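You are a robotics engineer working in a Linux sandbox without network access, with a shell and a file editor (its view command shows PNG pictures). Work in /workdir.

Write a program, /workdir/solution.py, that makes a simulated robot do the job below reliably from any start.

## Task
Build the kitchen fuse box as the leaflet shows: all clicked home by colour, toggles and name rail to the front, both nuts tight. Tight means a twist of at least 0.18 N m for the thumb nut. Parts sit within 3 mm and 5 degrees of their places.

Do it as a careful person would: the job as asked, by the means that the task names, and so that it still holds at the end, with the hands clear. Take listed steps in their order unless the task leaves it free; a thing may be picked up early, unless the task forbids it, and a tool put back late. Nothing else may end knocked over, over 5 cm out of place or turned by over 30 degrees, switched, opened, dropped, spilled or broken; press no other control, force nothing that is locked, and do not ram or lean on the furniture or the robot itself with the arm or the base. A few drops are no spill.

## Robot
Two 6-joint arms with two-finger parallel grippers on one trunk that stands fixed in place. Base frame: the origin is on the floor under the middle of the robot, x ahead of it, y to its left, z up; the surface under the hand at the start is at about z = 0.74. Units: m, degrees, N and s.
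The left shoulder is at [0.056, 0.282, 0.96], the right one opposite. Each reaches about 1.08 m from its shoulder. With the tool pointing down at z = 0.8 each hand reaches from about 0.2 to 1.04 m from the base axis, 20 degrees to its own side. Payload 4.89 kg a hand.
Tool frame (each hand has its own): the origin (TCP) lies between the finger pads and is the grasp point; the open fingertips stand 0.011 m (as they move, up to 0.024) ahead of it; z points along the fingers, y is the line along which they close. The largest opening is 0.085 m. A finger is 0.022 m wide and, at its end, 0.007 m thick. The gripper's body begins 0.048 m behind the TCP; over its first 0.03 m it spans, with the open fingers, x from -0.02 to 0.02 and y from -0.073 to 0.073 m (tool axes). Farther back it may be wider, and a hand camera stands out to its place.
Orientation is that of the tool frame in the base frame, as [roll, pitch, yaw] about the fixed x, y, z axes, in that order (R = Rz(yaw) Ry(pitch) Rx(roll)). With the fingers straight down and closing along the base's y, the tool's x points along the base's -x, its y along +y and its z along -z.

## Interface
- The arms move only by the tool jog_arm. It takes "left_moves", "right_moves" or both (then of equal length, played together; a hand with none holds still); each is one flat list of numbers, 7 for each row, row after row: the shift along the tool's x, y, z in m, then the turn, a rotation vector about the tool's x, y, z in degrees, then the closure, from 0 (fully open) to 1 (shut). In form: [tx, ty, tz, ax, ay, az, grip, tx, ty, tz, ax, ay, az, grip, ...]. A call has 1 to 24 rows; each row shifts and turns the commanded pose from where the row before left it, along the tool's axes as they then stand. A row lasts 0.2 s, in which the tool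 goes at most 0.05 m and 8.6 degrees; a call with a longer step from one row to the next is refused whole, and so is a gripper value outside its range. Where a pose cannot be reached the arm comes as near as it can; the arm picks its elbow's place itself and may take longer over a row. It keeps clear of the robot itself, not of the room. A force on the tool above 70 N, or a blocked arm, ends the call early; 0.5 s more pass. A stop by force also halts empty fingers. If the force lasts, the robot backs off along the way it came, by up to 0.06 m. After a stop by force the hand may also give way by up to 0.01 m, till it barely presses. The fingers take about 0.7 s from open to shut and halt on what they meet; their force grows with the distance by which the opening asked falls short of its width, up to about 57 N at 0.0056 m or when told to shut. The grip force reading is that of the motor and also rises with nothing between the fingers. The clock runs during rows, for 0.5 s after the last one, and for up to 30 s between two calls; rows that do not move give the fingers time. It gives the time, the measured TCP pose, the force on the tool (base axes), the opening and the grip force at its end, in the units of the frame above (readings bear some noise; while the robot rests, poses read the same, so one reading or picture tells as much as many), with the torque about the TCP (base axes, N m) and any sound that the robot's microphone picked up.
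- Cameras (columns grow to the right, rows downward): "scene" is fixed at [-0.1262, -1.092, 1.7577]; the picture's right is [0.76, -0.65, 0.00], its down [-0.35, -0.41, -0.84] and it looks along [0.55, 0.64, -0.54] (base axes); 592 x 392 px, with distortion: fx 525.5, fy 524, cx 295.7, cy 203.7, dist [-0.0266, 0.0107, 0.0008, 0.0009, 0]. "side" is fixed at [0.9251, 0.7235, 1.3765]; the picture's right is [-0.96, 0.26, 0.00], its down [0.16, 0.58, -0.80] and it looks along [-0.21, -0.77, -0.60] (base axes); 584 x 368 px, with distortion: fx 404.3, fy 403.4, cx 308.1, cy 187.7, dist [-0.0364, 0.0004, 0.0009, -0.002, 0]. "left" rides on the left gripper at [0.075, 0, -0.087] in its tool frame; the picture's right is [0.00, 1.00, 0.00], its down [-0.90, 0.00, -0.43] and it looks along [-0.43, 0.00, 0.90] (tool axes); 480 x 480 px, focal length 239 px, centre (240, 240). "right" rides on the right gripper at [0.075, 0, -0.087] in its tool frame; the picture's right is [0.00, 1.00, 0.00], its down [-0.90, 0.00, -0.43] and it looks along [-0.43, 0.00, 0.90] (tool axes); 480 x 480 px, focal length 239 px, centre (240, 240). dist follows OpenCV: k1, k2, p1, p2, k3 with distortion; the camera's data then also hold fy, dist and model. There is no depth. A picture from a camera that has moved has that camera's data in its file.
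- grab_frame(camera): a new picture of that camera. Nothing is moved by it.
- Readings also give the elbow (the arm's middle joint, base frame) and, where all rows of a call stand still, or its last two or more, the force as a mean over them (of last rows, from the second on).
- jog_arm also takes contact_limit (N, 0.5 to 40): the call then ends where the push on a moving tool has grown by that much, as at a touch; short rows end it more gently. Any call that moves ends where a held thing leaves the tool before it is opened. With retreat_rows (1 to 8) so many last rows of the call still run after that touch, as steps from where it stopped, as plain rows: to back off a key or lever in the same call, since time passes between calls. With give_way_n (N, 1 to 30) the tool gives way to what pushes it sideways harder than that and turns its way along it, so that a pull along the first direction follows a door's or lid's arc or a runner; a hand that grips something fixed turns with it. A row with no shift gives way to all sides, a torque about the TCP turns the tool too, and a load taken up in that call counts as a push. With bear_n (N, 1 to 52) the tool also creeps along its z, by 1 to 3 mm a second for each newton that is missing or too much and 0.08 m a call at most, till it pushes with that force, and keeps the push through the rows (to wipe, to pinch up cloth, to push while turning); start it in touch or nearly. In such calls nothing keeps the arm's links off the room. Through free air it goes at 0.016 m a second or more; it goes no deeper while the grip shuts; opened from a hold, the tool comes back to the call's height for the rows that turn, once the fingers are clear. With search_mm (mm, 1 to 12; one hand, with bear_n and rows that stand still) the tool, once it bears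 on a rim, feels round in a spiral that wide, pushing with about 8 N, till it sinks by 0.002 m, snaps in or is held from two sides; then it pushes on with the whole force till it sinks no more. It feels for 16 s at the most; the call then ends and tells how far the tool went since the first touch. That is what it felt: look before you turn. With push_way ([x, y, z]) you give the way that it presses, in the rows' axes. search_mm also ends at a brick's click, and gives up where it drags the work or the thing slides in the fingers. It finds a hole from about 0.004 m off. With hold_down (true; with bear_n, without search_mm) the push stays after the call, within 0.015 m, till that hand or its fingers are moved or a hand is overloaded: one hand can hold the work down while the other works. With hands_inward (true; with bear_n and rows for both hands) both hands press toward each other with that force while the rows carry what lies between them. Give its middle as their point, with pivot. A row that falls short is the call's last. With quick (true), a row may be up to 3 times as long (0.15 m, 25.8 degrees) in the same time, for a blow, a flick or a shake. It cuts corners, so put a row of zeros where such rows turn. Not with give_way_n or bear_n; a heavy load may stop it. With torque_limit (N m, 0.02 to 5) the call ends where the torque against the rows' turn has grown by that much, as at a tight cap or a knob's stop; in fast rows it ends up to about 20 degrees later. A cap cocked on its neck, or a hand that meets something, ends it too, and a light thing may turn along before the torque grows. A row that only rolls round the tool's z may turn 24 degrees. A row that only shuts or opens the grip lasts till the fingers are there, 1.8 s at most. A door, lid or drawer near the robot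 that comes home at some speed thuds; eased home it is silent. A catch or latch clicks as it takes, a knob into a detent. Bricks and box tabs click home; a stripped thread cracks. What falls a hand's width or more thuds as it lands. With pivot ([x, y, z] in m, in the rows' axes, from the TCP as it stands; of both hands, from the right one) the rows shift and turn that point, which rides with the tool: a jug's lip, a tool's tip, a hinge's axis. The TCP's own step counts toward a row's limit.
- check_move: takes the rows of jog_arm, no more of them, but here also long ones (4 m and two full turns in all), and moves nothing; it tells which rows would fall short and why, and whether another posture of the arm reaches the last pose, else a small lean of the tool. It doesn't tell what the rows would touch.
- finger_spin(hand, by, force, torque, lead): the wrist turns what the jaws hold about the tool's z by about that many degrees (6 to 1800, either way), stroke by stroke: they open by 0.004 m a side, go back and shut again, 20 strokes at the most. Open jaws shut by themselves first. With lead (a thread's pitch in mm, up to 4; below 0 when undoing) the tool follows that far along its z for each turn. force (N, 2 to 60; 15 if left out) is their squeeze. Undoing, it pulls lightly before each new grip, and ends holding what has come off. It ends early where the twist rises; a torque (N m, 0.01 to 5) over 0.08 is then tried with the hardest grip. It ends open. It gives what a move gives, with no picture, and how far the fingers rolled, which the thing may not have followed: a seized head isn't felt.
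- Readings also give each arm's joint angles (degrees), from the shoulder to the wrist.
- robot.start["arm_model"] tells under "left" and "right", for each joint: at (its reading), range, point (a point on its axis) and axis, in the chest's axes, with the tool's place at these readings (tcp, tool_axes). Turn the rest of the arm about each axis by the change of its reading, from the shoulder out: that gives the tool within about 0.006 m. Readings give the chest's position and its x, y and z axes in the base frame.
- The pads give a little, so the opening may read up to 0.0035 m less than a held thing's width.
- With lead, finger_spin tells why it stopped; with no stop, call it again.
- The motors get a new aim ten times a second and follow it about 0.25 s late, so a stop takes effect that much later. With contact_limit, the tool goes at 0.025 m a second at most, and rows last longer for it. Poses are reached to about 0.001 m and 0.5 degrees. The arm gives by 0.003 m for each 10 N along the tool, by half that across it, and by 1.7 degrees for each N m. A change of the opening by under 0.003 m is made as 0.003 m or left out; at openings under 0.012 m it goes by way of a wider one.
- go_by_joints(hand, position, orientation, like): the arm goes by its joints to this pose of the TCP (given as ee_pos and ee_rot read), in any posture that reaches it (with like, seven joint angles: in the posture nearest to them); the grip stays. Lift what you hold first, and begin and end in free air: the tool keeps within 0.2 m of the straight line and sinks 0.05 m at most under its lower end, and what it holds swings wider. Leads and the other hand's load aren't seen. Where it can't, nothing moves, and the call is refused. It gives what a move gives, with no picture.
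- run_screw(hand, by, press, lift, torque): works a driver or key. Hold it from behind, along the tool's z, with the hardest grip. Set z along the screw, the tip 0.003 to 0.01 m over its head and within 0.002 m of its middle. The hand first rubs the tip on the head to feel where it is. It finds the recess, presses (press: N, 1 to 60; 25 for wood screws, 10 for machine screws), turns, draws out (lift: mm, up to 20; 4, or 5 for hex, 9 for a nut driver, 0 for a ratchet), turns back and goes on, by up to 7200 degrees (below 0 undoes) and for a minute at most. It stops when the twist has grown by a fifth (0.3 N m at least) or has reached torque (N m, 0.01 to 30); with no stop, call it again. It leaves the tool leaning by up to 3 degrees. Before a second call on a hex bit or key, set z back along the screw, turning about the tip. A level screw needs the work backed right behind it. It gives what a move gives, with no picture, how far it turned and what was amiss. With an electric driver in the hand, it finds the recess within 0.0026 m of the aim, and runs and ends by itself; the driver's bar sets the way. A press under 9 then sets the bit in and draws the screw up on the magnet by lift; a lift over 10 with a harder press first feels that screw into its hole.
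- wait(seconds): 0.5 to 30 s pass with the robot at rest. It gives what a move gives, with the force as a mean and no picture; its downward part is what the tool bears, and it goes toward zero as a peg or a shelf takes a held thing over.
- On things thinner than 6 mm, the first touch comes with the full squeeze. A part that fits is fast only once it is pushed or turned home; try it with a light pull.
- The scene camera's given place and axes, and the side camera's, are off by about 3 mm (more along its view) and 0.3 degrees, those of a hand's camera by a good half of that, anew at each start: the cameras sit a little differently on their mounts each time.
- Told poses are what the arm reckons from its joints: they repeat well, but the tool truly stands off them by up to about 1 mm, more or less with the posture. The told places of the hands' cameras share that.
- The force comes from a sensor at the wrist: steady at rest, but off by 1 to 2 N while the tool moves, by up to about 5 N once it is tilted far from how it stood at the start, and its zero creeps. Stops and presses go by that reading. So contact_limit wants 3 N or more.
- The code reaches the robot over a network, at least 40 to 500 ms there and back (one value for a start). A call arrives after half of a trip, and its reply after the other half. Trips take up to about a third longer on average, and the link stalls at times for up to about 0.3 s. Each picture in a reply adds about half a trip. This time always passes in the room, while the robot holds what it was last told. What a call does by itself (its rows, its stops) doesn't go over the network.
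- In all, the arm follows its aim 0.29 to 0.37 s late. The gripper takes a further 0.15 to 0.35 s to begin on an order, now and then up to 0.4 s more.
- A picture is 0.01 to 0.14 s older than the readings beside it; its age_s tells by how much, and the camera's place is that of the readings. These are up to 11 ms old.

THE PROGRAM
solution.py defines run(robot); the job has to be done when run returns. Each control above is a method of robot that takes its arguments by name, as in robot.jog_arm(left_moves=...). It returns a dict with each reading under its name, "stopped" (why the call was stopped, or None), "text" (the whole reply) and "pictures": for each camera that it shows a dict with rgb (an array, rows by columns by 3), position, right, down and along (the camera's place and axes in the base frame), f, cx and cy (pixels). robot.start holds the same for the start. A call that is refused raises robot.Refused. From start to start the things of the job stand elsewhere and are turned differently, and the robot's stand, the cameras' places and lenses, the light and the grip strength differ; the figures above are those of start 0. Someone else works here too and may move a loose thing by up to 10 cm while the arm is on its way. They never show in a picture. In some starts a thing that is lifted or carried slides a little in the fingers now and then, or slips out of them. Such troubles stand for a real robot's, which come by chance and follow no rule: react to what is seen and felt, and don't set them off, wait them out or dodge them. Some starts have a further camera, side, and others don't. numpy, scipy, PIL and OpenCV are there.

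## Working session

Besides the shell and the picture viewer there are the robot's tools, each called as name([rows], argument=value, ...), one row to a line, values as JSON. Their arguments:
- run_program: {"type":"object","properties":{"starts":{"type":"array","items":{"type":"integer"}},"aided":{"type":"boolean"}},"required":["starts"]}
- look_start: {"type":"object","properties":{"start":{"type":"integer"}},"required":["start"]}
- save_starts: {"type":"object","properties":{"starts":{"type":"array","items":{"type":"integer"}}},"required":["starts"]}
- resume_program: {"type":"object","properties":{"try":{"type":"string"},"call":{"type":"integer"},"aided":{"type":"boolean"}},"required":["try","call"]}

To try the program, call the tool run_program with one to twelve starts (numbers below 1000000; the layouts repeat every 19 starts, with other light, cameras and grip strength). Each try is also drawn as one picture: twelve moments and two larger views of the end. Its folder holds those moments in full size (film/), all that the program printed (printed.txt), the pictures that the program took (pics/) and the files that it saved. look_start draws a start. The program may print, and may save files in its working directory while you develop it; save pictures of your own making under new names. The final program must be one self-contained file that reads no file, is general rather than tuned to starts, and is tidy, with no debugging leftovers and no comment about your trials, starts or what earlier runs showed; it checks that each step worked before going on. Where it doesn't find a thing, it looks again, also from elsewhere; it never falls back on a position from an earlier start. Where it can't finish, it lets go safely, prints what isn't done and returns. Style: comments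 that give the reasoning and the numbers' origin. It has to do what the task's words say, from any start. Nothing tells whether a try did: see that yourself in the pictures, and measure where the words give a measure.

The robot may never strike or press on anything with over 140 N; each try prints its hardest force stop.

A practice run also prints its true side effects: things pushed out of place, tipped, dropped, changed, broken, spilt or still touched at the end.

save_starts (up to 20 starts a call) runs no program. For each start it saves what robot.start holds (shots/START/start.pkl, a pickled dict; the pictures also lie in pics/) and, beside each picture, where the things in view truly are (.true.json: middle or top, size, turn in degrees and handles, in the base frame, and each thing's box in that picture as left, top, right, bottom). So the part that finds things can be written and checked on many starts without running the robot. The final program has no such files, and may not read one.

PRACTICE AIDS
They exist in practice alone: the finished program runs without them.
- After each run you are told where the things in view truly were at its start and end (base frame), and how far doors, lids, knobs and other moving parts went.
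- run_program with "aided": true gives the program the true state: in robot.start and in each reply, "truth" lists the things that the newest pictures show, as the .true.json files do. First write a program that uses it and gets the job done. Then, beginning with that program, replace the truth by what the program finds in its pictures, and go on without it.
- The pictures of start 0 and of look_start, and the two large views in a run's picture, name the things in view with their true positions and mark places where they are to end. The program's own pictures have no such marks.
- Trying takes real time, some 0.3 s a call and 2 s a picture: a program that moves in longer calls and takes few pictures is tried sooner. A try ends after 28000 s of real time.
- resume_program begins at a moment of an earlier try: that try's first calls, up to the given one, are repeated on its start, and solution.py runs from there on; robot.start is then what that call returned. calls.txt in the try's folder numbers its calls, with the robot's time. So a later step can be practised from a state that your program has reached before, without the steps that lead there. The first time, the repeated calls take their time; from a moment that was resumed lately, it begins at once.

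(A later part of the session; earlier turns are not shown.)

```bash
cd /workdir; cat src/c_arm.py src/d_motion.py
```

```text
# ---------------------------------------------------------------------------------------------------- the arms
# Link lengths are those of robot.start["arm_model"]. The left arm is the mirror image of the right one.

SHOULDER = np.array([60.0, -420.0, 960.0])
UPPER_ARM, FOREARM, SIDE_STEP, WRIST_LINK, TOOL_LENGTH = 425.0, 392.0, 134.0, 100.0, 242.1
# The joints' ranges, narrowed to keep the arm off the other one (first joint) and the hand off the forearm (fifth),
# and a reserve for corrections. The elbow's is large because near full stretch a millimetre takes several degrees.
JOINT_LOW, JOINT_HIGH = np.array([-100, -60, 4, -60, 15, -174]), np.array([62, 108, 160, 250, 143, 174])
RESERVE = np.array([2, 2, 9, 3, 3, 4])
OPEN = 85.0
DOWN = turn(180 * Y)  # fingers down, camera toward the robot
# The camera in the tool's frame; its axes are the picture's right, the picture's down and the way it looks.
CAMERA = pose((75, 0, -87), Rotation.from_matrix([[0, -0.9023, -0.4311], [1, 0, 0], [0, -0.4311, 0.9023]]).as_matrix())


def mirror(side):
    return np.array([1.0, 1.0 if side == "right" else -1.0, 1.0])


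def dot(a, b):
    return np.einsum("...i,...i", a, b)


def joints_for(side, tools):
    """The joint angles for one or many tool poses, elbow up. Where the arm is too short, they are those at full stretch."""
    x, z, place = (tools[..., :3, k] * mirror(side) for k in (0, 2, 3))
    wrist = place - TOOL_LENGTH * z - SHOULDER
    swing = np.arctan2(wrist[..., 1], wrist[..., 0]) - np.arcsin(SIDE_STEP / np.maximum(np.hypot(wrist[..., 0], wrist[..., 1]), SIDE_STEP))
    outward = np.stack([np.cos(swing), np.sin(swing), 0 * swing], -1)
    across = np.cross(Z, outward)
    link = unit(np.cross(z, across))
    far, high = dot(wrist - WRIST_LINK * link, outward), (wrist - WRIST_LINK * link)[..., 2]
    elbow = np.arccos(np.clip((far ** 2 + high ** 2 - UPPER_ARM ** 2 - FOREARM ** 2) / (2 * UPPER_ARM * FOREARM), -1, 1))
    lift = np.arctan2(far, high) - np.arctan2(FOREARM * np.sin(elbow), UPPER_ARM + FOREARM * np.cos(elbow))
    nod = lift + elbow + np.arctan2(link[..., 2], dot(link, outward))
    roll = np.arctan2(dot(np.cross(x, link), z), -dot(link, x))
    return np.degrees(np.stack([swing, lift, elbow, nod, np.arccos(np.clip(dot(z, across), -1, 1)), roll], -1))


def in_range(joints, reserves=1.0):
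    return ((joints >= JOINT_LOW + reserves * RESERVE) & (joints <= JOINT_HIGH - reserves * RESERVE)).all(-1)


def reachable(side, tools, reserves=1.0):
    """Whether the joints are in range for tool poses, and the wrist is clear of the trunk."""
    return in_range(joints_for(side, tools), reserves) & (tools[..., 0, 3] - TOOL_LENGTH * tools[..., 0, 2] > 270 + 30 * min(reserves, 1))


def posture(side, joints):
    """For joint angles: the tool's pose, and balls (centre, radius) that cover the arm's links."""
    swing, lift, elbow, nod, lean, roll = np.radians(joints)
    outward = np.array([np.cos(swing), np.sin(swing), 0])
    across = np.array([-outward[1], outward[0], 0])
    knee = SHOULDER + UPPER_ARM * (np.sin(lift) * outward + np.cos(lift) * Z)
    first = knee + FOREARM * (np.sin(lift + elbow) * outward + np.cos(lift + elbow) * Z)
    rise = nod - lift - elbow
    link = np.cos(rise) * outward + np.sin(rise) * Z
    z = np.cos(lean) * across + np.sin(lean) * (np.sin(rise) * outward - np.cos(rise) * Z)
    x = -np.cos(roll) * link - np.sin(roll) * np.cross(z, link)
    second = first + SIDE_STEP * across + WRIST_LINK * link
    rods = [(SHOULDER + 138 * across, knee + 138 * across, 62, 7), (knee, knee + 138 * across, 62, 3),
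            (knee, first + 0.03 * (first - knee), 61, 14), (first, first + 127 * across, 48, 7),
            (second - 115 * link, second + 12 * link, 48, 7), (second - 20 * z, second + 70 * z, 44, 6)]
    balls = np.vstack([np.c_[np.linspace(a, b, count) * mirror(side), np.full(count, r)] for a, b, r, count in rods])
    x, z = x * mirror(side), z * mirror(side)
    return pose((second + TOOL_LENGTH * z * mirror(side)) * mirror(side), np.stack([x, np.cross(z, x), z], 1)), balls


def reach_of_tips(opening):
    """How far the fingertips stand ahead of the TCP: they swing on links 57.5 long, from 11 when open to 24."""
    return np.sqrt(57.5 ** 2 - (opening / 2 - 5.5) ** 2) - 33


def hand_solids(opening):
    """The hand in the tool's frame, as measured in pictures of it; the fingers come first."""
    tip, inner = reach_of_tips(opening), opening / 2
    fingers, links = [], []
    for s in (-1, 1):
        fingers += [box((-11, 11), (s * inner, s * (inner + 7.2)), (tip - 37.5, tip), "black"),
                    prism((-8, 8), [(s * (inner + y), tip - z) for y, z in ((7, 7), (11.5, 11), (13, 38), (7, 38))], "black")]
        knuckle, outer = np.array([inner + 7.7, tip - 47]), np.array([inner + 25.7, tip - 53.5])
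        for half, rod in ((19.5, [knuckle, (13.2, -80)]), (13, [knuckle, outer, (inner + 22, -92), (30, -88)])):
            outline = [(s * (y + dy), z + dz) for y, z in rod for dy, dz in ((7.5, 3), (3, 7.5), (-3, 7.5), (-7.5, 3), (0, -7))]
            links.append(prism((-half, half), outline, "black"))
    return fingers + links + [
        box((-20, 20), (-26, 26), (-90, -48), "black"), cylinder(0, 0, 40.5, (-175, -84), "black", 12),
        box((-57, -34), (-19, 19), (-126, -84), "black"), box((-47, -38), (-7, 7), (-175, -150), "black")]


CAMERA_BODY = [(np.array([(x, y, z) for y in (-17, 17) for x, z in ((62, -93), (88, -79), (100, -106), (74, -123))], float), "black"),
               box((36, 74), (-8, 8), (-134, -106), "black")]


def skin(solids, spacing):
    """Points about that far apart all over the outside of some solids, their corners included."""
    corners, cloud = np.vstack([corners for corners, _ in solids]), []
    for points, _ in solids:
        for a, b, c in points[ConvexHull(points).simplices]:
            count = int(max(np.linalg.norm([b - a, c - b, a - c], axis=1)) / spacing * 2) + 1
            u, v = np.nonzero(np.add.outer(np.arange(count + 1), np.arange(count + 1)) <= count)
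            cloud.append(a + np.outer(u / count, b - a) + np.outer(v / count, c - a))
    cloud = np.vstack([corners] + cloud)
    keep = np.unique(np.round(cloud / spacing), axis=0, return_index=True)[1]
    cloud = np.unique(np.vstack([corners, cloud[keep]]).round(2), axis=0)
    return cloud[Shape(solids, spacing=50).distance(cloud) > -0.1]


@functools.lru_cache(maxsize=None)
def hand_points(opening):
    """Points all over the hand, closest together on the fingers, for collision tests. The opening is in whole mm."""
    solids = hand_solids(opening)
    return np.vstack([skin(solids[:4], 6), skin(solids[4:] + CAMERA_BODY, 17)])


class Obstacles:
    """Convex solids in the robot's frame, for asking how near points come to any of them."""

    def __init__(self, placed):
        self.planes, low, high = [], [], []
        for shape, frame in placed:
            normals = shape.normals @ frame[:3, :3].T
            self.planes += np.split(np.c_[normals, shape.offsets - normals @ frame[:3, 3]], shape.first[1:])
            corners = apply(frame, shape.corners)
            low.append(np.minimum.reduceat(corners, shape.first_corner))
            high.append(np.maximum.reduceat(corners, shape.first_corner))
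        self.low, self.high = np.vstack(low), np.vstack(high)

    def clearance(self, points, radii=0.0, enough=25.0):
        """The least distance of points (or balls) from the solids, or enough if it is more than that."""
        reach = enough + np.reshape(radii, (-1, 1))
        near = np.flatnonzero(((self.low < (points + reach).max(0)) & (self.high > (points - reach).min(0))).all(1))
        if not len(near):
            return enough
        planes = np.vstack([self.planes[i] for i in near])
        first = np.cumsum([0] + [len(self.planes[i]) for i in near[:-1]])
        distances = np.maximum.reduceat(planes[:, :3] @ points.T + planes[:, 3:], first)
        return min(enough, (distances.min(0) - radii).min())

    def tops(self, grid, margin):
        """For a grid of x and y: the height of the highest solid there, each solid grown by a margin."""
        tops = np.full(grid.shape[:2], -1e3)
        for planes, low, high in zip(self.planes, self.low, self.high):
            within = ((grid >= low[:2] - margin) & (grid <= high[:2] + margin)).all(-1)
            lack, upward = margin - grid[within] @ planes[:, :2].T - planes[:, 3], planes[:, 2] > 0.01
            top = np.minimum((lack[:, upward] / planes[upward, 2]).min(1), high[2] + margin)
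            tops[within] = np.where((np.outer(top, planes[:, 2]) <= lack + 0.01).all(1), np.maximum(tops[within], top), tops[within])
        return tops


# ---------------------------------------------------------------------------------------------------- moving

ROW_LENGTH, ROW_TURN = 47.0, 8.3  # a little under what a row allows


class Trouble(Exception):
    """Something went otherwise than planned; it calls for a new look and another try."""


class Changed(Trouble):
    """Things are not as they were seen; the plan itself was not at fault."""


class GiveUp(Exception):
    """The job cannot be finished."""


def between(a, b, step):
    """The poses for rows of at most that length on the straight way from a to b, b included."""
    vector = turn_of(b[:3, :3] @ a[:3, :3].T)
    count = int(max(apart(a, b)[0] / step, np.linalg.norm(vector) / ROW_TURN)) + 1
    return [pose(a[:3, 3] + s * (b[:3, 3] - a[:3, 3]), turn(s * vector) @ a[:3, :3]) for s in np.arange(1, count + 1) / count]


def by_joints(side, start, goal, length, angle):
    """Postures on the way on which all joints turn evenly, at most that far apart; goal included, start not."""
    first, last = joints_for(side, start), joints_for(side, goal)
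    distance, turning = apart(start, goal)
    count = int(max(distance / length, turning / angle, np.abs(last - first).max() / angle / 1.5)) + 1
    while True:
        postures = [posture(side, first + (last - first) * s) for s in np.arange(count + 1) / count]
        steps = np.array([apart(a[0], b[0]) for a, b in zip(postures, postures[1:])]).max(0) / (length, angle)
        if steps.max() <= 1:
            return postures[1:]
        count = int(count * steps.max()) + 1


def raised(side, tool, points, level):
    """The tool lifted till all its points are above a level, and drawn in if the arm is too short up there."""
    tool = shifted(tool, max(0, level - apply(tool, points)[:, 2].min()) * Z)
    for _ in range(12):
        if in_range(joints_for(side, tool), 0.5):
            return tool
        tool = shifted(tool, 15 * unit((SHOULDER * mirror(side) - tool[:3, 3]) * (1, 1, 0)))
    return None


def room_at(obstacles, tool, balls, points, enough=25.0):
    """The free room round the hand's points and the arm's links; the links, being less well known, need 5 more."""
    return min(obstacles.clearance(apply(tool, points), enough=enough), obstacles.clearance(balls[:, :3], balls[:, 3] + 5, enough))


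def route(side, start, goal, points, obstacles):
    """The lowest direct way from one pose to another that keeps clear of things, as a pose for each row.

    Fast rows cut corners, so 16 mm of room are asked for, except close to an end that has less itself.
    """
    ends = [(end, room_at(obstacles, *posture(side, joints_for(side, end)), points)) for end in (start, goal)]
    best, best_lack = None, np.inf
    for height in (-100, 70, 125, 190, 290):
        stops = [start] + [raised(side, end, points, MAT + height) for end in (start, goal)] + [goal]
        if any(stop is None for stop in stops):
            continue
        legs, lack = [(a, b) for a, b in zip(stops, stops[1:]) if max(apart(a, b)) > 0.01], 0
        for tool, balls in itertools.chain.from_iterable(by_joints(side, a, b, 22, 8) for a, b in legs):
            wanted = min(16, *(room - 1 + 0.12 * apart(end, tool)[0] for end, room in ends))
            lack = max(lack, wanted - room_at(obstacles, tool, balls, points))
            if lack >= best_lack:
                break
        if lack < best_lack:
            best, best_lack = legs, lack
        if lack <= 0:
            break
    if best_lack > 8:
        raise Trouble("there is no free way for the %s hand" % side)
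    # A still row at each corner lets the arm catch up.
    return [tool for a, b in best for tool in [tool for tool, _ in by_joints(side, a, b, ROW_LENGTH, ROW_TURN)] + [b]] or [goal]


class Chart:
    """The table from above, for carrying a part the way on which a fall would do least harm: low over bare ground
    and away from the edges. Places are those of the part's centre, on a grid of 10 mm in the box's frame.
    """

    SIDES, BELOW = 13, 20  # the room that is kept; a part may slide down by 10 mm unnoticed
    RIM = 50  # the heights are charted every 5 mm, and this many steps farther out for the hand
    LOW, SIZE = np.array([-410, -390]), np.array([83, 62])

    def __init__(self, side, site, obstacles, points, centre):
        self.side, self.site, self.points, self.centre = side, site, points - centre, centre
        fine = self.LOW + 5 * (np.indices(2 * (self.SIZE + self.RIM)).transpose(1, 2, 0) - self.RIM)
        self.tops = obstacles.tops(fine @ site[:2, :2].T + site[:2, 3], self.SIDES) + self.BELOW - self.SIDES
        self.cells = self.LOW + 10 * np.indices(self.SIZE).transpose(1, 2, 0)
        x, y = self.cells.transpose(2, 0, 1)
        self.edge = np.maximum(0, 1 - np.minimum(410 - np.abs(x), np.minimum(y + 390, 240 - y)) / 90)

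    def tools(self, places, heights, rotation):
        tools = np.tile(pose(-rotation @ self.centre, rotation), (*np.shape(heights), 1, 1))
        tools[..., :2, 3] += places @ self.site[:2, :2].T + self.site[:2, 3]
        tools[..., 2, 3] += heights
        return tools

    def layer(self, rotations):
        """For the hand in all of some orientations: the least height at each cell, and the risk of being there."""
        points = np.vstack([self.points @ (self.site[:3, :3].T @ rotation).T for rotation in rotations])
        points = points[np.argsort(points[:, 2])]
        steps, lowest = np.unique(np.round(points[:, :2] / 5).clip(-self.RIM, self.RIM).astype(int) + self.RIM, axis=0, return_index=True)
        heights = np.full(self.SIZE, MAT + TABLE + self.BELOW - points[0, 2])
        for (i, j), z in zip(steps, points[lowest, 2]):
            np.maximum(heights, self.tops[i:i + 2 * self.SIZE[0]:2, j:j + 2 * self.SIZE[1]:2] - z, out=heights)
        risks = 1 + np.maximum(0, heights + points[0, 2] - MAT - self.BELOW) / 15 + 6 * self.edge
        for rotation in rotations:
            risks[~reachable(self.side, self.tools(self.cells, heights, rotation), 0.6)] = 1e4
        return heights, risks

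    def along(self, grid, places):
        return grid[tuple(np.round((places - self.LOW) / 10).clip(0, self.SIZE - 1).astype(int).T)]

    def spread(self, tool):
        """All ways from a pose in its own orientation: the sum of the risk to each cell, and the way to a cell."""
        heights, risks = self.layer([tool[:3, :3]])
        first, index = apply(inverse(self.site) @ tool, self.centre)[:2], np.arange(risks.size).reshape(risks.shape)
        pairs = [(index[1:], index[:-1], 10), (index[:, 1:], index[:, :-1], 10), (index[1:, 1:], index[:-1, :-1], 14), (index[1:, :-1], index[:-1, 1:], 14)]
        a, b, length = np.hstack([(a.ravel(), b.ravel(), np.full(a.size, length)) for a, b, length in pairs])
        graph = sparse.csr_matrix((length * (risks.flat[a] + risks.flat[b]) / 2, (a, b)), shape=(risks.size,) * 2)
        sums, parents = dijkstra(graph, False, self.along(index, first), True)

        def way_to(cell, last_height):
            chain = [cell]
            while parents[chain[0]] >= 0:
                chain.insert(0, parents[chain[0]])
            places, corners = np.vstack([first, self.cells.reshape(-1, 2)[chain]]), [0]
            spent = np.r_[0, sums[chain]]
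            while corners[-1] < len(chain):  # the longest straight stretch that is about as safe
                i = corners[-1]
                corners.append(next(j for j in range(len(chain), i, -1) if j == i + 1 or self.along(risks, np.linspace(places[i], places[j], 150)).mean()
                                    * np.linalg.norm(places[j] - places[i]) < 1.02 * (spent[j] - spent[i]) + 8))
            legs = [np.linspace(a, b, int(np.linalg.norm(b - a) / 27) + 2) for a, b in zip(places[corners], places[corners[1:]])]
            rows = np.vstack(legs)  # each corner comes twice, which makes a still row
            needs = np.array([self.along(heights, np.linspace(a, b, 6)).max() for a, b in zip(rows, rows[1:])])
            needs = np.maximum(np.r_[apply(tool, self.centre)[2], needs], np.r_[needs, last_height])
            covered = np.r_[0, np.cumsum(np.linalg.norm(np.diff(rows, axis=0), axis=1))]
            return list(self.tools(rows, (needs - 1.3 * np.abs(covered - covered[:, None])).max(1), tool[:3, :3]))

        return sums, way_to

    def way(self, start, goal):
        """The poses from one pose to another, with the turn between them made where it is safest."""
        rotations = [start[:3, :3]] + [tool[:3, :3] for tool, _ in by_joints(self.side, start, goal, 1e4, ROW_TURN - 1)]
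        heights, risks = self.layer(rotations)
        (before, way_there), (after, way_back) = self.spread(start), self.spread(goal)
        cell = (before + after + 27 * len(rotations) * risks.ravel()).argmin()
        there, back = way_there(cell, heights.flat[cell]), way_back(cell, heights.flat[cell])
        ends = [apply(way[-1], self.centre)[2] for way in (there, back)]
        turning = [self.tools(self.cells.reshape(-1, 2)[cell], z, rotation) for z, rotation in zip(np.linspace(*ends, len(rotations)), rotations)]
        stops = [start] + there + turning + back[::-1] + [goal, goal]
        return [tool for a, b in zip(stops, stops[1:]) for tool in between(a, b, ROW_LENGTH)]


class Arm:
    """One arm and its latest readings. Moves start from the measured pose, so that errors do not add up."""

    def __init__(self, robot, side):
        self.robot, self.side = robot, side
        self.closure = 0.0  # as last ordered
        self.mount = CAMERA  # the camera's true place in the tool's frame
        self.load, self.hold, self.width = None, None, 0  # the part in the fingers, its pose in the tool's frame, its width
        self.heard = ""
        self.read(robot.start)

    def read(self, reply):
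        rotation = Rotation.from_euler("xyz", reply[self.side + "_ee_rot"], degrees=True).as_matrix()
        self.locate(pose(np.multiply(reply[self.side + "_ee_pos"], 1000), rotation))
        self.force = np.array(reply.get(self.side + "_mean force", reply[self.side + "_contact_force"]), float)
        self.torque = np.array(reply[self.side + "_moment"], float)
        self.opening = 1000 * reply[self.side + "_opening"]
        self.heard += "".join(line for line in reply["text"].splitlines() if line.startswith("heard"))

    def locate(self, tool):
        self.tool = tool
        if self.load is not None:
            self.load.frame = tool @ self.hold

    def clicked(self):
        return "snap" in self.heard or "click" in self.heard

    def points(self):
        """Points all over the hand and its load, in the tool's frame."""
        points = hand_points(round(self.opening))
        return points if self.load is None else np.vstack([points, apply(self.hold, self.load.kind.bulk.edge_points)])

    def send(self, rows, **options):
        """Plays rows of shift, turn and closure. Returns why they ended early, or None."""
        rows = np.array(rows, float) / (1000, 1000, 1000, 1, 1, 1, 1)
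        for i in range(0, len(rows), 24):
            reply = self.robot.jog_arm(**{self.side + "_moves": rows[i:i + 24].ravel().tolist()}, **options)
            self.read(reply)
            if self.load is not None and self.opening < self.width - 4:
                name, self.load = self.load.kind.name, None
                raise Changed("the %s has left the fingers" % name)
            if "out of reach" in reply["text"]:
                log('   REACH', [l for l in reply["text"].splitlines() if "reach" in l], joints_for(self.side, self.tool))  #D
                raise Trouble("the %s hand has fallen short" % self.side)
            if "blocked" in (reply["stopped"] or ""):
                raise Trouble("the %s arm has met something" % self.side)
            if reply["stopped"]:
                return reply["stopped"]
        return None

    def follow(self, path, **options):
        """Goes through poses that lie a row apart at most."""
        steps = [inverse(a) @ b for a, b in zip([self.tool] + path, path)]
        return self.send([[*step[:3, 3], *turn_of(step), self.closure] for step in steps], **options)

    def line(self, goal, step=ROW_LENGTH, **options):
        return self.follow(between(self.tool, goal, step), **options)

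    def shift(self, by, step=6, **options):
        """Moves the commanded pose, which under load runs ahead of the measured one."""
        count = int(np.linalg.norm(by) / step) + 1
        return self.send([[*(self.tool[:3, :3].T @ by / count), 0, 0, 0, self.closure]] * count, **options)

    def rest(self, **options):
        """Stands still for two rows, which gives the force as a mean."""
        return self.send([[0, 0, 0, 0, 0, 0, self.closure]] * 2, **options)

    def set_opening(self, opening):
        self.closure = float(np.clip(1 - opening / OPEN, 0, 1))
        self.send([[0, 0, 0, 0, 0, 0, self.closure]])

    def travel(self, goal, obstacles, site, opening=None):
        """Goes to a pose through free air; empty fingers take up their new opening on the way."""
        points, path = self.points(), None
        if self.load is not None:
            path = Chart(self.side, site, obstacles, points, apply(self.hold, self.load.kind.centre)).way(self.tool, goal)
            links = (posture(self.side, joints)[1] for joints in joints_for(self.side, np.array(path)))
            if not reachable(self.side, np.array(path), 0.2).all() or any(obstacles.clearance(balls[:, :3], balls[:, 3]) < 6 for balls in links):
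                path = None
            log('   carry', path and (len(path), round(max(apply(t @ self.hold, self.load.kind.bulk.corners)[:, 2].min() for t in path) - MAT)))  #D
        elif opening is not None:
            points, self.closure = np.vstack([points, hand_points(round(opening))]), 1 - opening / OPEN
        stopped = self.follow(path or route(self.side, self.tool, goal, points, obstacles))
        if stopped:
            raise Trouble("the %s hand was stopped on its way: %s" % (self.side, stopped))


def leaning(leans, headings, rolls):
    """Tool orientations: fingers down, rolled, then leant toward each heading."""
    return np.array([turn(lean * (turn(heading * Z) @ X)) @ turn(roll * Z) @ DOWN
                     for lean in leans for heading in (headings if lean else [0]) for roll in rolls])


VIEWS = leaning((0, 12, 24, 36, 48), range(0, 360, 45), range(0, 360, 30))


def effort(arm, joints):
    """How much the arm has to move to get to these joint angles, in degrees of the slowest joint."""
    return np.abs(joints - joints_for(arm.side, arm.tool)).max(-1)


def view_of(arm, obstacles, target, distance, way=-Z):
    """A pose, with its cost, in which the camera sees a point clear of the fingers and about along a way.

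    What the hand leaves free of the picture is wider than high, so its width should lie along the board.
    """
    tools = np.tile(np.eye(4), (len(VIEWS), 1, 1))
    tools[:, :3, :3] = VIEWS
    sights = VIEWS @ turn(-9 * Y) @ Z  # toward the middle of what the hand leaves free
    tools[:, :3, 3] = target - distance * sights - VIEWS @ CAMERA[:3, 3]
    joints = joints_for(arm.side, tools)
    costs = 6 * np.degrees(np.arccos(np.clip(sights @ way, -1, 1))) + 260 * np.abs(VIEWS[:, 0, 1]) + effort(arm, joints)
    costs[~reachable(arm.side, tools, 2)] = np.inf
    for i in np.argsort(costs)[:60]:
        if costs[i] < np.inf and room_at(obstacles, *posture(arm.side, joints[i]), hand_points(round(OPEN))) > 20:
            return costs[i], tools[i]
    return np.inf, None
```

```bash
cd /workdir; cat src/f_plan.py src/g_world.py
```

```text
# ---------------------------------------------------------------------------------------------------- planning
# A part is moved by a grasp that suits both where it lies and where it is to go. Costs are in rough points: a
# grasp from straight above on a broad face costs about 10, a lean of 45 degrees 18 more, a change of hands 30.

STANDOFF = 60  # the hand comes in along its fingers from this far; from there the part is in the picture's middle
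RETREAT = 30  # and goes back at least this far when it has let go
HOVER = 22  # a part is lifted and set down straight over this height


class Grasps:
    """The ways to pinch a kind of part: tool poses in the part's frame, with width, cost and number of the zone."""

    def __init__(self, kind):
        self.kind, self.by_tilt, tools, facts = kind, {}, [], []
        for zone, (axis, low, high) in enumerate(kind.zones):
            size, middle, y = np.subtract(high, low), np.add(low, high) / 2, np.eye(3)[axis]
            width, counts = size[axis], np.where(y, 1, np.ceil(size / 1.5))
            cells = np.array(list(itertools.product(*[((np.arange(n) + 0.5) / n - 0.5) * s for n, s in zip(counts, size)])))
            for angle in range(0, 360, 10):
                z = turn(angle * y) @ np.roll(y, 1)
                x, reach = np.cross(y, z), np.abs(z) @ size / 2
                depths = np.arange(3, min(2 * reach, 33) + 0.1, 1.5)
                sides, tips = (a.reshape(-1, 1) for a in np.meshgrid((0, -4, 4, -8, 8, -14, 14, -21, 21), depths - reach))
                covered = (np.abs(cells @ x - sides) < 11) & (cells @ z < tips) & (cells @ z > tips - 37.5)
                area = covered.mean(1) * size.prod() / width
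                # Weight and push turn a part in the fingers the more, the farther from the pads' patch they act.
                lever = middle + covered @ cells / np.maximum(covered.sum(1, keepdims=True), 1) - kind.centre
                cost = 2500 / np.maximum(area, 1) + 0.7 * np.abs(lever @ x) + 0.15 * np.abs(lever @ z) + 0.2 * np.abs(sides[:, 0])
                ends = middle + sides * x + tips * z
                corners = np.array([a * x + b * y for a in (-11, 0, 11) for b in (-width / 2 - 3, width / 2 + 3)])
                free = kind.bulk.distance((ends[:, None] + corners).reshape(-1, 3)).reshape(len(ends), -1).min(1) > 1.4
                for i in np.flatnonzero(free & (area >= 60)):
                    tools += [pose(ends[i] - reach_of_tips(width) * z, np.stack([s * x, s * y, z], 1)) for s in (1, -1)]
                    facts += [(width, cost[i], zone)] * 2
        self.tools, (self.widths, self.costs, self.zones) = np.array(tools), np.array(facts).T
        if kind.round:
            copies = [pose(rotation=turn(yaw * Z)) for yaw in range(0, 180, 30)]
            self.tools = np.concatenate([copy @ self.tools for copy in copies])
            self.widths, self.costs, self.zones = (np.tile(a, len(copies)) for a in (self.widths, self.costs, self.zones))

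    def skewed(self, frame, yaw, tilt):
        """The grasps, turned about the fingertips: round the vertical, and so that one finger stands higher."""
        tools, reach = frame @ self.tools, reach_of_tips(self.widths)[:, None]
        tips = tools[:, :3, 3] + reach * tools[:, :3, 2]
        tools[:, :3, :3] = turn(yaw * Z) @ tools[:, :3, :3] @ turn(tilt * X)
        tools[:, :3, 3] = tips - reach * tools[:, :3, 2]
        return inverse(frame) @ tools

    def costs_at(self, frame):
        """What each grasp's lean costs when the part lies in a pose; inf where the hand would meet the ground."""
        up = tuple(frame[2, :3].round(3))
        if up not in self.by_tilt:
            upward, lowest = np.array([*up, 0]) @ self.tools, np.empty(len(self.tools))
            for width in np.unique(self.widths):
                points, same = hand_points(round(width)), self.widths == width
                lowest[same] = (upward[same, :3] @ points[ConvexHull(points).vertices].T).min(1) + upward[same, 3]
            leans = np.degrees(np.arccos(np.clip(-upward[:, 2], -1, 1)))
            free = (lowest > (self.kind.bulk.corners @ up).min() + 1.3) & (leans < 82)
            self.by_tilt[up] = np.where(free, 0.3 * leans + 0.02 * np.maximum(leans - 30, 0) ** 2, np.inf)
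        return self.by_tilt[up]

    def righting_costs(self, frames, uprights):
        """For each of some poses, about what it costs to bring the part from there into any upright one, in the open."""
        costs = self.costs + self.costs_at(frames[0]) + self.costs_at(uprights[0])
        usable = np.argsort(costs)[:400]
        tools = [np.array(poses)[:, None] @ self.tools[usable] for poses in (frames, uprights)]
        reached = [reachable(side, tools[0], 1.5) & reachable(side, tools[1], 1.5).any(0) for side in ("left", "right")]
        return np.where(np.any(reached, 0), costs[usable], np.inf).min(1)


grasps_of = functools.lru_cache(maxsize=None)(Grasps)


def lean_of(tools):
    return np.degrees(np.arccos(np.clip(-tools[..., 2, 2], -1, 1)))


def backed(tool, by):
    return shifted(tool, -by * tool[:3, 2])


def hand_room(side, kind, frame, grasp, width, obstacles, offsets, margins, retreat):
    """The least room round the hand as it takes or leaves a part, and the opening to do that with.

    Shut, the hand moves by the offsets. Open by one of the margins, it moves back along its fingers by the retreat.
    """
    tool, room = frame @ grasp, 6.0
    for stop in [tool] + [shifted(tool, offset) for offset in offsets] + [backed(tool, retreat / 2), backed(tool, retreat)]:
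        joints = joints_for(side, stop)
        room = min(room, room_at(obstacles, *posture(side, joints), hand_points(round(width)), 6)) if in_range(joints, 0.8) else 0
        if room < 1.3:
            return 0, None
    best = (0, None)
    for margin in margins:
        opening = min(OPEN, round(width + margin))
        points = hand_points(opening)
        # The part's own edges are tested against the hand too: a corner could hide between the hand's points.
        own = min(kind.bulk.distance(apply(grasp, points)).min(), hand_shape(opening).distance(apply(inverse(grasp), kind.bulk.edge_points)).min())
        open_room = min(room, 2 * own, *(obstacles.clearance(apply(backed(tool, by), points), enough=6) for by in range(0, retreat + 1, 10)))
        if open_room > best[0] + 0.5:
            best = (open_room, opening)
        if open_room >= room:
            break
    return best if best[0] >= 1.3 else (0, None)


@functools.lru_cache(maxsize=None)
def hand_shape(opening):
    return Shape(hand_solids(opening) + CAMERA_BODY, spacing=50)


@dataclasses.dataclass
class Move:
    arm: Arm
    part: "Part"
    approach: np.ndarray  # the tool's pose in the part's frame before the fingers shut
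    grasp: np.ndarray  # and after
    width: float
    target: np.ndarray  # the part's pose at the end
    opening: float  # of the fingers before they take the part
    release: float  # and after they have let go
    seats: bool  # whether the target is the part's place in the box
    cost: float


# Where no hand can come square to a part, it comes askew, and the shutting fingers turn the part.
SKEWS = sorted(itertools.product((0, -10, 10, -20, 20, -32, 32, -45, 45), (0, -10, 10, -20, 20)),
               key=lambda skew: abs(skew[0]) + 1.5 * abs(skew[1]))[1:]


def best_move(arms, busy, part, targets, obstacles, box, unrest, skew):
    """The cheapest move of a part to one of the targets, each a pose and its cost; None if there is none.

    box: its pose, if the targets are the part's place in it. unrest: how much chance is mixed into the costs, so
    that a failed try is not simply repeated.
    """
    kind, grasps, seats, entry = part.kind, grasps_of(part.kind), box is not None, [HOVER * Z]
    if seats:
        entry = np.vstack([np.linspace(*kind.entry[:2], 6), kind.entry[2:]]) @ box[:3, :3].T

    def postures(side, tools):
        return joints_for(side, tools), reachable(side, tools)

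    chance = np.random.default_rng(unrest)
    costs = grasps.costs + grasps.costs_at(part.frame) + unrest * chance.random(len(grasps.costs))
    # Askew, the pads meet a part at places that lie apart; more than 26 mm would take those off the pads.
    approaches = grasps.skewed(part.frame, *skew)
    costs[grasps.widths * np.sin(np.radians(np.hypot(skew[0], 3 * skew[1]).clip(0, 90))) > 26] = np.inf
    if seats:
        # The push that clicks a part home should come along the fingers; a nut needs the tool on its axis.
        leans = lean_of(grasps.tools)
        fitting = (leans < 1) & (np.abs(grasps.tools[:, :2, 3]).max(1) < 0.1) if kind.round else leans < 31
        costs = np.where(fitting & (grasps.zones == 0), costs + 2 * leans, np.inf)
    options = []
    for a, arm in enumerate(arms):
        usable = np.flatnonzero(costs < np.inf)
        first, reached = postures(arm.side, part.frame @ approaches[usable])
        usable, first = usable[reached], first[reached]
        for t, (target, extra) in enumerate(targets):
            at_target = grasps.costs_at(target) + extra + unrest * chance.random()
            both_ends = at_target[usable] < np.inf
            chosen, start = usable[both_ends], first[both_ends]
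            last, reached = postures(arm.side, target @ grasps.tools[chosen])
            total = (costs[chosen] + at_target[chosen] + (0 if arm is busy else 30)
                     + 0.03 * effort(arm, start) + 0.04 * np.abs(last - start).max(1))
            options.append(np.c_[total, np.full(len(chosen), a), np.full(len(chosen), t), chosen][reached])
    options = np.vstack(options or [np.empty((0, 4))])
    best, best_cost, taking, tests = None, np.inf, {}, 0
    for cost, a, t, i in options[np.argsort(options[:, 0])]:
        if cost >= best_cost or tests > (2500 if best is None else 150):
            break
        arm, target, approach, grasp, width = arms[int(a)], targets[int(t)][0], approaches[int(i)], grasps.tools[int(i)], grasps.widths[int(i)]
        if (a, i) not in taking:
            taking[a, i] = hand_room(arm.side, kind, part.frame, approach, width, obstacles, (HOVER / 2 * Z, HOVER * Z),
                                     (16, 9, 26, 38) if any(skew) else (16, 9), STANDOFF)
            tests += 1
        if taking[a, i][0]:
            leaving = hand_room(arm.side, kind, target, grasp, width, obstacles, entry, (10, 5), RETREAT)
            tests += 1
            cost += 30 / taking[a, i][0] + 30 / max(leaving[0], 1e-9) - 10
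            if leaving[0] and cost < best_cost:
                best, best_cost = Move(arm, part, approach, grasp, width, target, taking[a, i][1], leaving[1], seats, cost), cost
                best.facts = str(skew) + ' cost %.0f tests %d/%d room %.1f %.1f zone %d' % (cost, tests, len(options), taking[a, i][0], leaving[0], grasps.zones[int(i)])  #D
    return best


# ---------------------------------------------------------------------------------------------------- what lies where

# Till the box is found, the hands stay above everything; while a part is missing, above the tallest part.
TALLEST = 85
EVERYTHING = Shape([box((250, 1500), (-900, 900), (0, MAT + 210), "table")], spacing=500)
ANY_PART = Shape([box((-410, 410), (-390, 215), (TABLE, TALLEST), "table")], spacing=500)
BEHIND = Shape(LEAFLET, spacing=200)


class Part:
    def __init__(self, kind, frame, score):
        self.kind, self.frame, self.score = kind, frame, score
        self.pictures = []  # for a part that leans: those from which its pose was worked out


def separation(a, b):
    return b.kind.bulk.distance(apply(inverse(b.frame) @ a.frame, a.kind.bulk.edge_points)).min()


def clash(a, b):
    """Whether two parts would take up the same room."""
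    def reaches_into(one, other):
        core = 0.6 * one.kind.bulk.edge_points + 0.4 * one.kind.centre
        return other.kind.bulk.distance(apply(inverse(other.frame) @ one.frame, core)).min() < -1

    near = np.linalg.norm(apply(a.frame, a.kind.shape.middle) - apply(b.frame, b.kind.shape.middle)) < a.kind.shape.radius + b.kind.shape.radius
    return near and (reaches_into(a, b) or reaches_into(b, a))


def same_pose(kind, a, b):
    """Whether two poses of a part are within 10 mm and 20 degrees of each other, its twins considered."""
    return any(np.less(apart(a @ pose(kind.centre), b @ twin @ pose(kind.centre)), (10, 20)).all() for twin in kind.twins)


def level(frame):
    """The level pose on the mat that has the same place and heading."""
    return pose((*frame[:2, 3], MAT), turn(np.degrees(np.arctan2(frame[1, 0], frame[0, 0])) * Z))


class World:
    """What the pictures have told so far: the workplace, the box as far as it is built, and the loose parts."""

    def __init__(self):
        self.site = None  # the pose of the furniture, which is that of the box when first seen
        self.box = Part(BASE, None, 0)
        self.parts = []
        self.needed = collections.Counter(kind for kind, _ in STEPS)
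        self.leads = []  # the places that call for a closer look
        self.inspected = []  # and those that have had one in the present search
        self.glimpses = []  # what has looked somewhat like a missing part
        self.refuted = []  # the parts that a later picture did not show where they had been seen

    def at_hand(self, kind):
        return [part for part in self.parts if part.kind is kind]

    def missing(self):
        return self.needed - collections.Counter(part.kind for part in self.parts)

    def note_lead(self, part):
        place = apply(part.frame, part.kind.centre)[:2]
        if all(np.linalg.norm(place - lead) > 60 for lead in self.leads):
            self.leads.append(place)

    def lose(self, part):
        self.parts.remove(part)
        self.note_lead(part)

    def build_in(self, part, place):
        """From now on the part belongs to the box, and helps to tell where that is."""
        solids = self.box.kind.solids + [(apply(place, corners), colour) for corners, colour in part.kind.solids]
        self.box.kind = Kind("box", solids, None, BASE.centre, [])
        self.parts.remove(part)
        self.needed[part.kind] -= 1

    def scene(self, *without):
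        return [(WORKPLACE, self.site)] + [(p.kind.shape, p.frame) for p in [self.box] + self.parts if p not in without]

    def obstacles(self, without=None, unknown=False):
        if self.site is None:
            return Obstacles([(EVERYTHING, np.eye(4))])
        fixed = [WORKPLACE, BEHIND] + [ANY_PART] * unknown
        return Obstacles([(shape, self.site) for shape in fixed] + [(p.kind.bulk, p.frame) for p in [self.box] + self.parts if p is not without])

    def free_places(self, part, rotation):
        """The poses on the bare table in front of the board in which a part, turned that way, is well clear of all else."""
        kind = part.kind
        corners = (kind.bulk.corners - kind.centre) @ rotation.T @ self.site[:3, :3]
        y, z = min(-225, -155 - corners[:, 1].max()), TABLE - corners[:, 2].min()
        for x in (0, -150, 150, -270, 270):
            there = Part(kind, pose(apply(self.site, (x, y, z)) - rotation @ kind.centre, rotation), 0)
            near = [other for other in self.parts if other is not part and apart(there.frame, other.frame)[0] < 380]
            if y + corners[:, 1].min() > -375 and all(min(separation(there, other), separation(other, there)) > 45 for other in near):
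                yield there.frame

    def find_box(self, picture):
        """Searches the whole picture for the box."""
        overhead, kind = Overhead(picture, (250, -550), (1250, 550), []), self.box.kind
        score, share, frame = best_of(fit_lying([picture], kind, frame, [(WORKPLACE, frame if self.site is None else self.site)])
                                      for _, frame in overhead.matches(kind, 0, 3))
        log('find_box %.2f %.2f' % (score, share), frame[:3, 3])  #D
        if score > SEEN and share > 0.6:
            self.box.frame, self.box.score = level(frame), score

    def follow_box(self, picture):
        """Corrects the box's pose by a picture that shows a part of it. It is loose and may have been nudged."""
        kind, scene, start = self.box.kind, self.scene(self.box), level(self.box.frame)
        seen = fitted([picture], kind, start, scene, (2.5, 2.5, 0.7, 0.15, 0.15, 1), 5)
        if seen.score < 0.5:
            wider = fit([picture], kind.shape, start, scene, (8, 8, 0.5, 0.1, 0.1, 4), 16)
            other = fitted([picture], kind, wider, scene, (3, 3, 0.7, 0.15, 0.15, 2), 5)
            seen = other if other.score > seen.score + 0.12 else seen
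        log('   box %.2f %.2f' % seen[:2], (inverse(self.site) @ seen.frame)[:3, 3], turn_of(inverse(self.site) @ seen.frame))  #D
        if seen.score < 0.25:
            self.box.score = 0
            raise Changed("the box is not where it was")
        self.box.frame = seen.frame

    def was_refuted(self, part):
        return any(other.kind is part.kind and same_pose(part.kind, part.frame, other.frame) for other in self.refuted)

    def review(self, picture, chosen=None):
        """Corrects the pose of the chosen part, and checks that the others in the picture are where they were.

        A part that was found again where it had been missed is not doubted a second time.
        """
        for part in sorted(self.parts, key=lambda part: part is chosen):
            kind, scene = part.kind, self.scene(part)
            score, share = agreement(picture, kind, part.frame, scene)
            if part is not chosen and (share < 0.7 or score > 0.35 or self.was_refuted(part)):
                continue
            if not part.pictures:
                seen = fit_lying([picture], kind, part.frame, scene, 7)
            else:
                frame = fit_leaning([picture] + part.pictures, kind, part.frame, scene).frame if part is chosen else part.frame
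                seen = nudged(picture, kind, frame, scene)
            log('   review', part.kind.name, '%.2f %.2f' % (seen.score, share), (seen.frame - part.frame)[:3, 3], turn_of(seen.frame @ inverse(part.frame)))  #D
            if seen.score < 0.36:
                self.refuted.append(part)
                self.lose(part)
            else:
                part.frame, part.score = seen.frame, max(seen.score, SEEN if part is chosen else part.score)

    def guesses(self, overhead, kind, stances, floors, count):
        """That many different poses of a kind of part whose templates match, the best first."""
        matches = [match for floor in floors for stance in stances for match in overhead.matches(kind, stance, self.needed[kind] + 2, floor)]
        scene, frames = self.scene(), []
        for match, frame in sorted(matches, key=lambda match: -match[0])[:12 * count]:
            if match > 0.45 and len(frames) < count:
                frame = rested(overhead.picture, kind, frame, scene)
                # The leaflet's pictures, from y = 235 on, are not parts.
                _, y, z = apply(inverse(self.site) @ frame, kind.centre)
                if y < 235 and z > TABLE - 10 and not any(same_pose(kind, frame, other) for other in frames):
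                    if not any(clash(Part(kind, frame, 0), other) for other in self.parts):
                        frames.append(frame)
        return frames

    def accept(self, pictures, found, known=()):
        """Takes the best explanations first; each new one has to hold with the others in the scene."""
        for part in sorted([*known, *found], key=lambda part: -part.score - 0.05 * (part in known)):
            # Several pictures give a wrong pose of a boxy part up to 0.5.
            enough = SURE if self.was_refuted(part) and part not in known else SEEN + 0.1 * (len(pictures) > 1)
            if part.score >= enough and self.missing()[part.kind] and not any(clash(part, other) for other in self.parts):
                score, share, _ = judged(pictures, part.kind, part.frame, self.scene())
                if part in known or (score > 0.42 - 0.12 * (len(pictures) > 1) and share > 0.42):
                    self.parts.append(part)
                    if part not in known: log('   found', part.kind.name, '%.2f' % part.score, apply(inverse(self.site) @ part.frame, part.kind.shape.middle), 'up', part.frame[2, :3])  #D
        if not self.missing():
            self.leads = []

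    def search(self, picture, contested=(), usual=False):
        """Looks for missing parts that lie flat, and for a better pose for those contested parts that are in doubt.

        usual: only as they are laid out for work, which is upright or, for some, on the side.
        """
        doubtful = [part for part in contested if part in self.parts and part.score < SURE and not part.pictures]
        self.parts = [part for part in self.parts if part not in doubtful]
        scene, corners, found = self.scene(), apply(self.site, [(-450, -430, 0), (450, 300, 0)]), []
        overhead = Overhead(picture, corners.min(0), corners.max(0), [] if usual else scene)
        for kind in self.missing():
            stances = range({SWITCH: 3, NEUTRAL_BAR: 2, EARTH_BAR: 2}.get(kind, 1) if usual else len(kind.rests))
            for frame in self.guesses(overhead, kind, stances, [0], 5):
                score, share, frame = fit_lying([picture], kind, frame, scene)
                # One picture cannot tell a part on top of another from that other one.
                grounded = apply(frame, kind.bulk.corners)[:, 2].min() < MAT + (15 if kind is BUSBAR else 3)
                found.append(Part(kind, frame, score * min(1, 0.3 + share) * (share > 0.5 and grounded)))
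        self.accept([picture], found, doubtful)
        for part in found:
            if part in self.parts and not steady(part.kind, part.frame, self.scene(part)):
                self.lose(part)
        self.glimpses += [part for part in found if part.score > 0.2 and part not in self.parts]

    def likely_places(self, kind, glimpses):
        """Where something like a kind of part has been glimpsed that is nothing else, the most alike first."""
        places = []
        for part in sorted(glimpses, key=lambda part: -part.score):
            place = apply(part.frame, kind.centre)[:2]
            new = all(np.linalg.norm(place - other) > 55 for other in places + self.inspected + self.leads)
            if part.kind is kind and new and not any(clash(part, other) for other in self.parts):
                places.append(place)
        return places

    def search_closely(self, pictures, place):
        """Looks for the missing parts round a place, however they may have fallen, in pictures from several sides.

        The many ways of leaning are tried only where no flat pose explains the pictures well.
        """
        overhead, found = Overhead(pictures[0], place - 170, place + 170, self.scene()), []
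        for leaning in (False, True):
            self.parts = [part for part in self.parts if part not in found or part.score > SURE]
            scene = self.scene()
            for kind in self.missing():
                stances = range(len(kind.rests), len(kind.stances)) if leaning else range(len(kind.rests))
                for frame in self.guesses(overhead, kind, stances, (-5, 25, 75)[:3 - leaning], 16 if leaning else 10):
                    score, share, frame = fit_leaning(pictures, kind, frame, scene)
                    supported = apart(frame, rested(pictures[0], kind, frame, scene))[0] < 7
                    found.append(Part(kind, frame, score * supported))
                    if not (lies_flat(kind, frame) and steady(kind, frame, scene)):
                        found[-1].pictures = pictures
            self.accept(pictures, [part for part in found if part not in self.parts])
        self.inspected.append(place)
        for kind in self.missing():  # what looks promising gets a look of its own
            for lead in self.likely_places(kind, [part for part in found if part.score > 0.33])[:1]:
                self.leads.append(lead)
```

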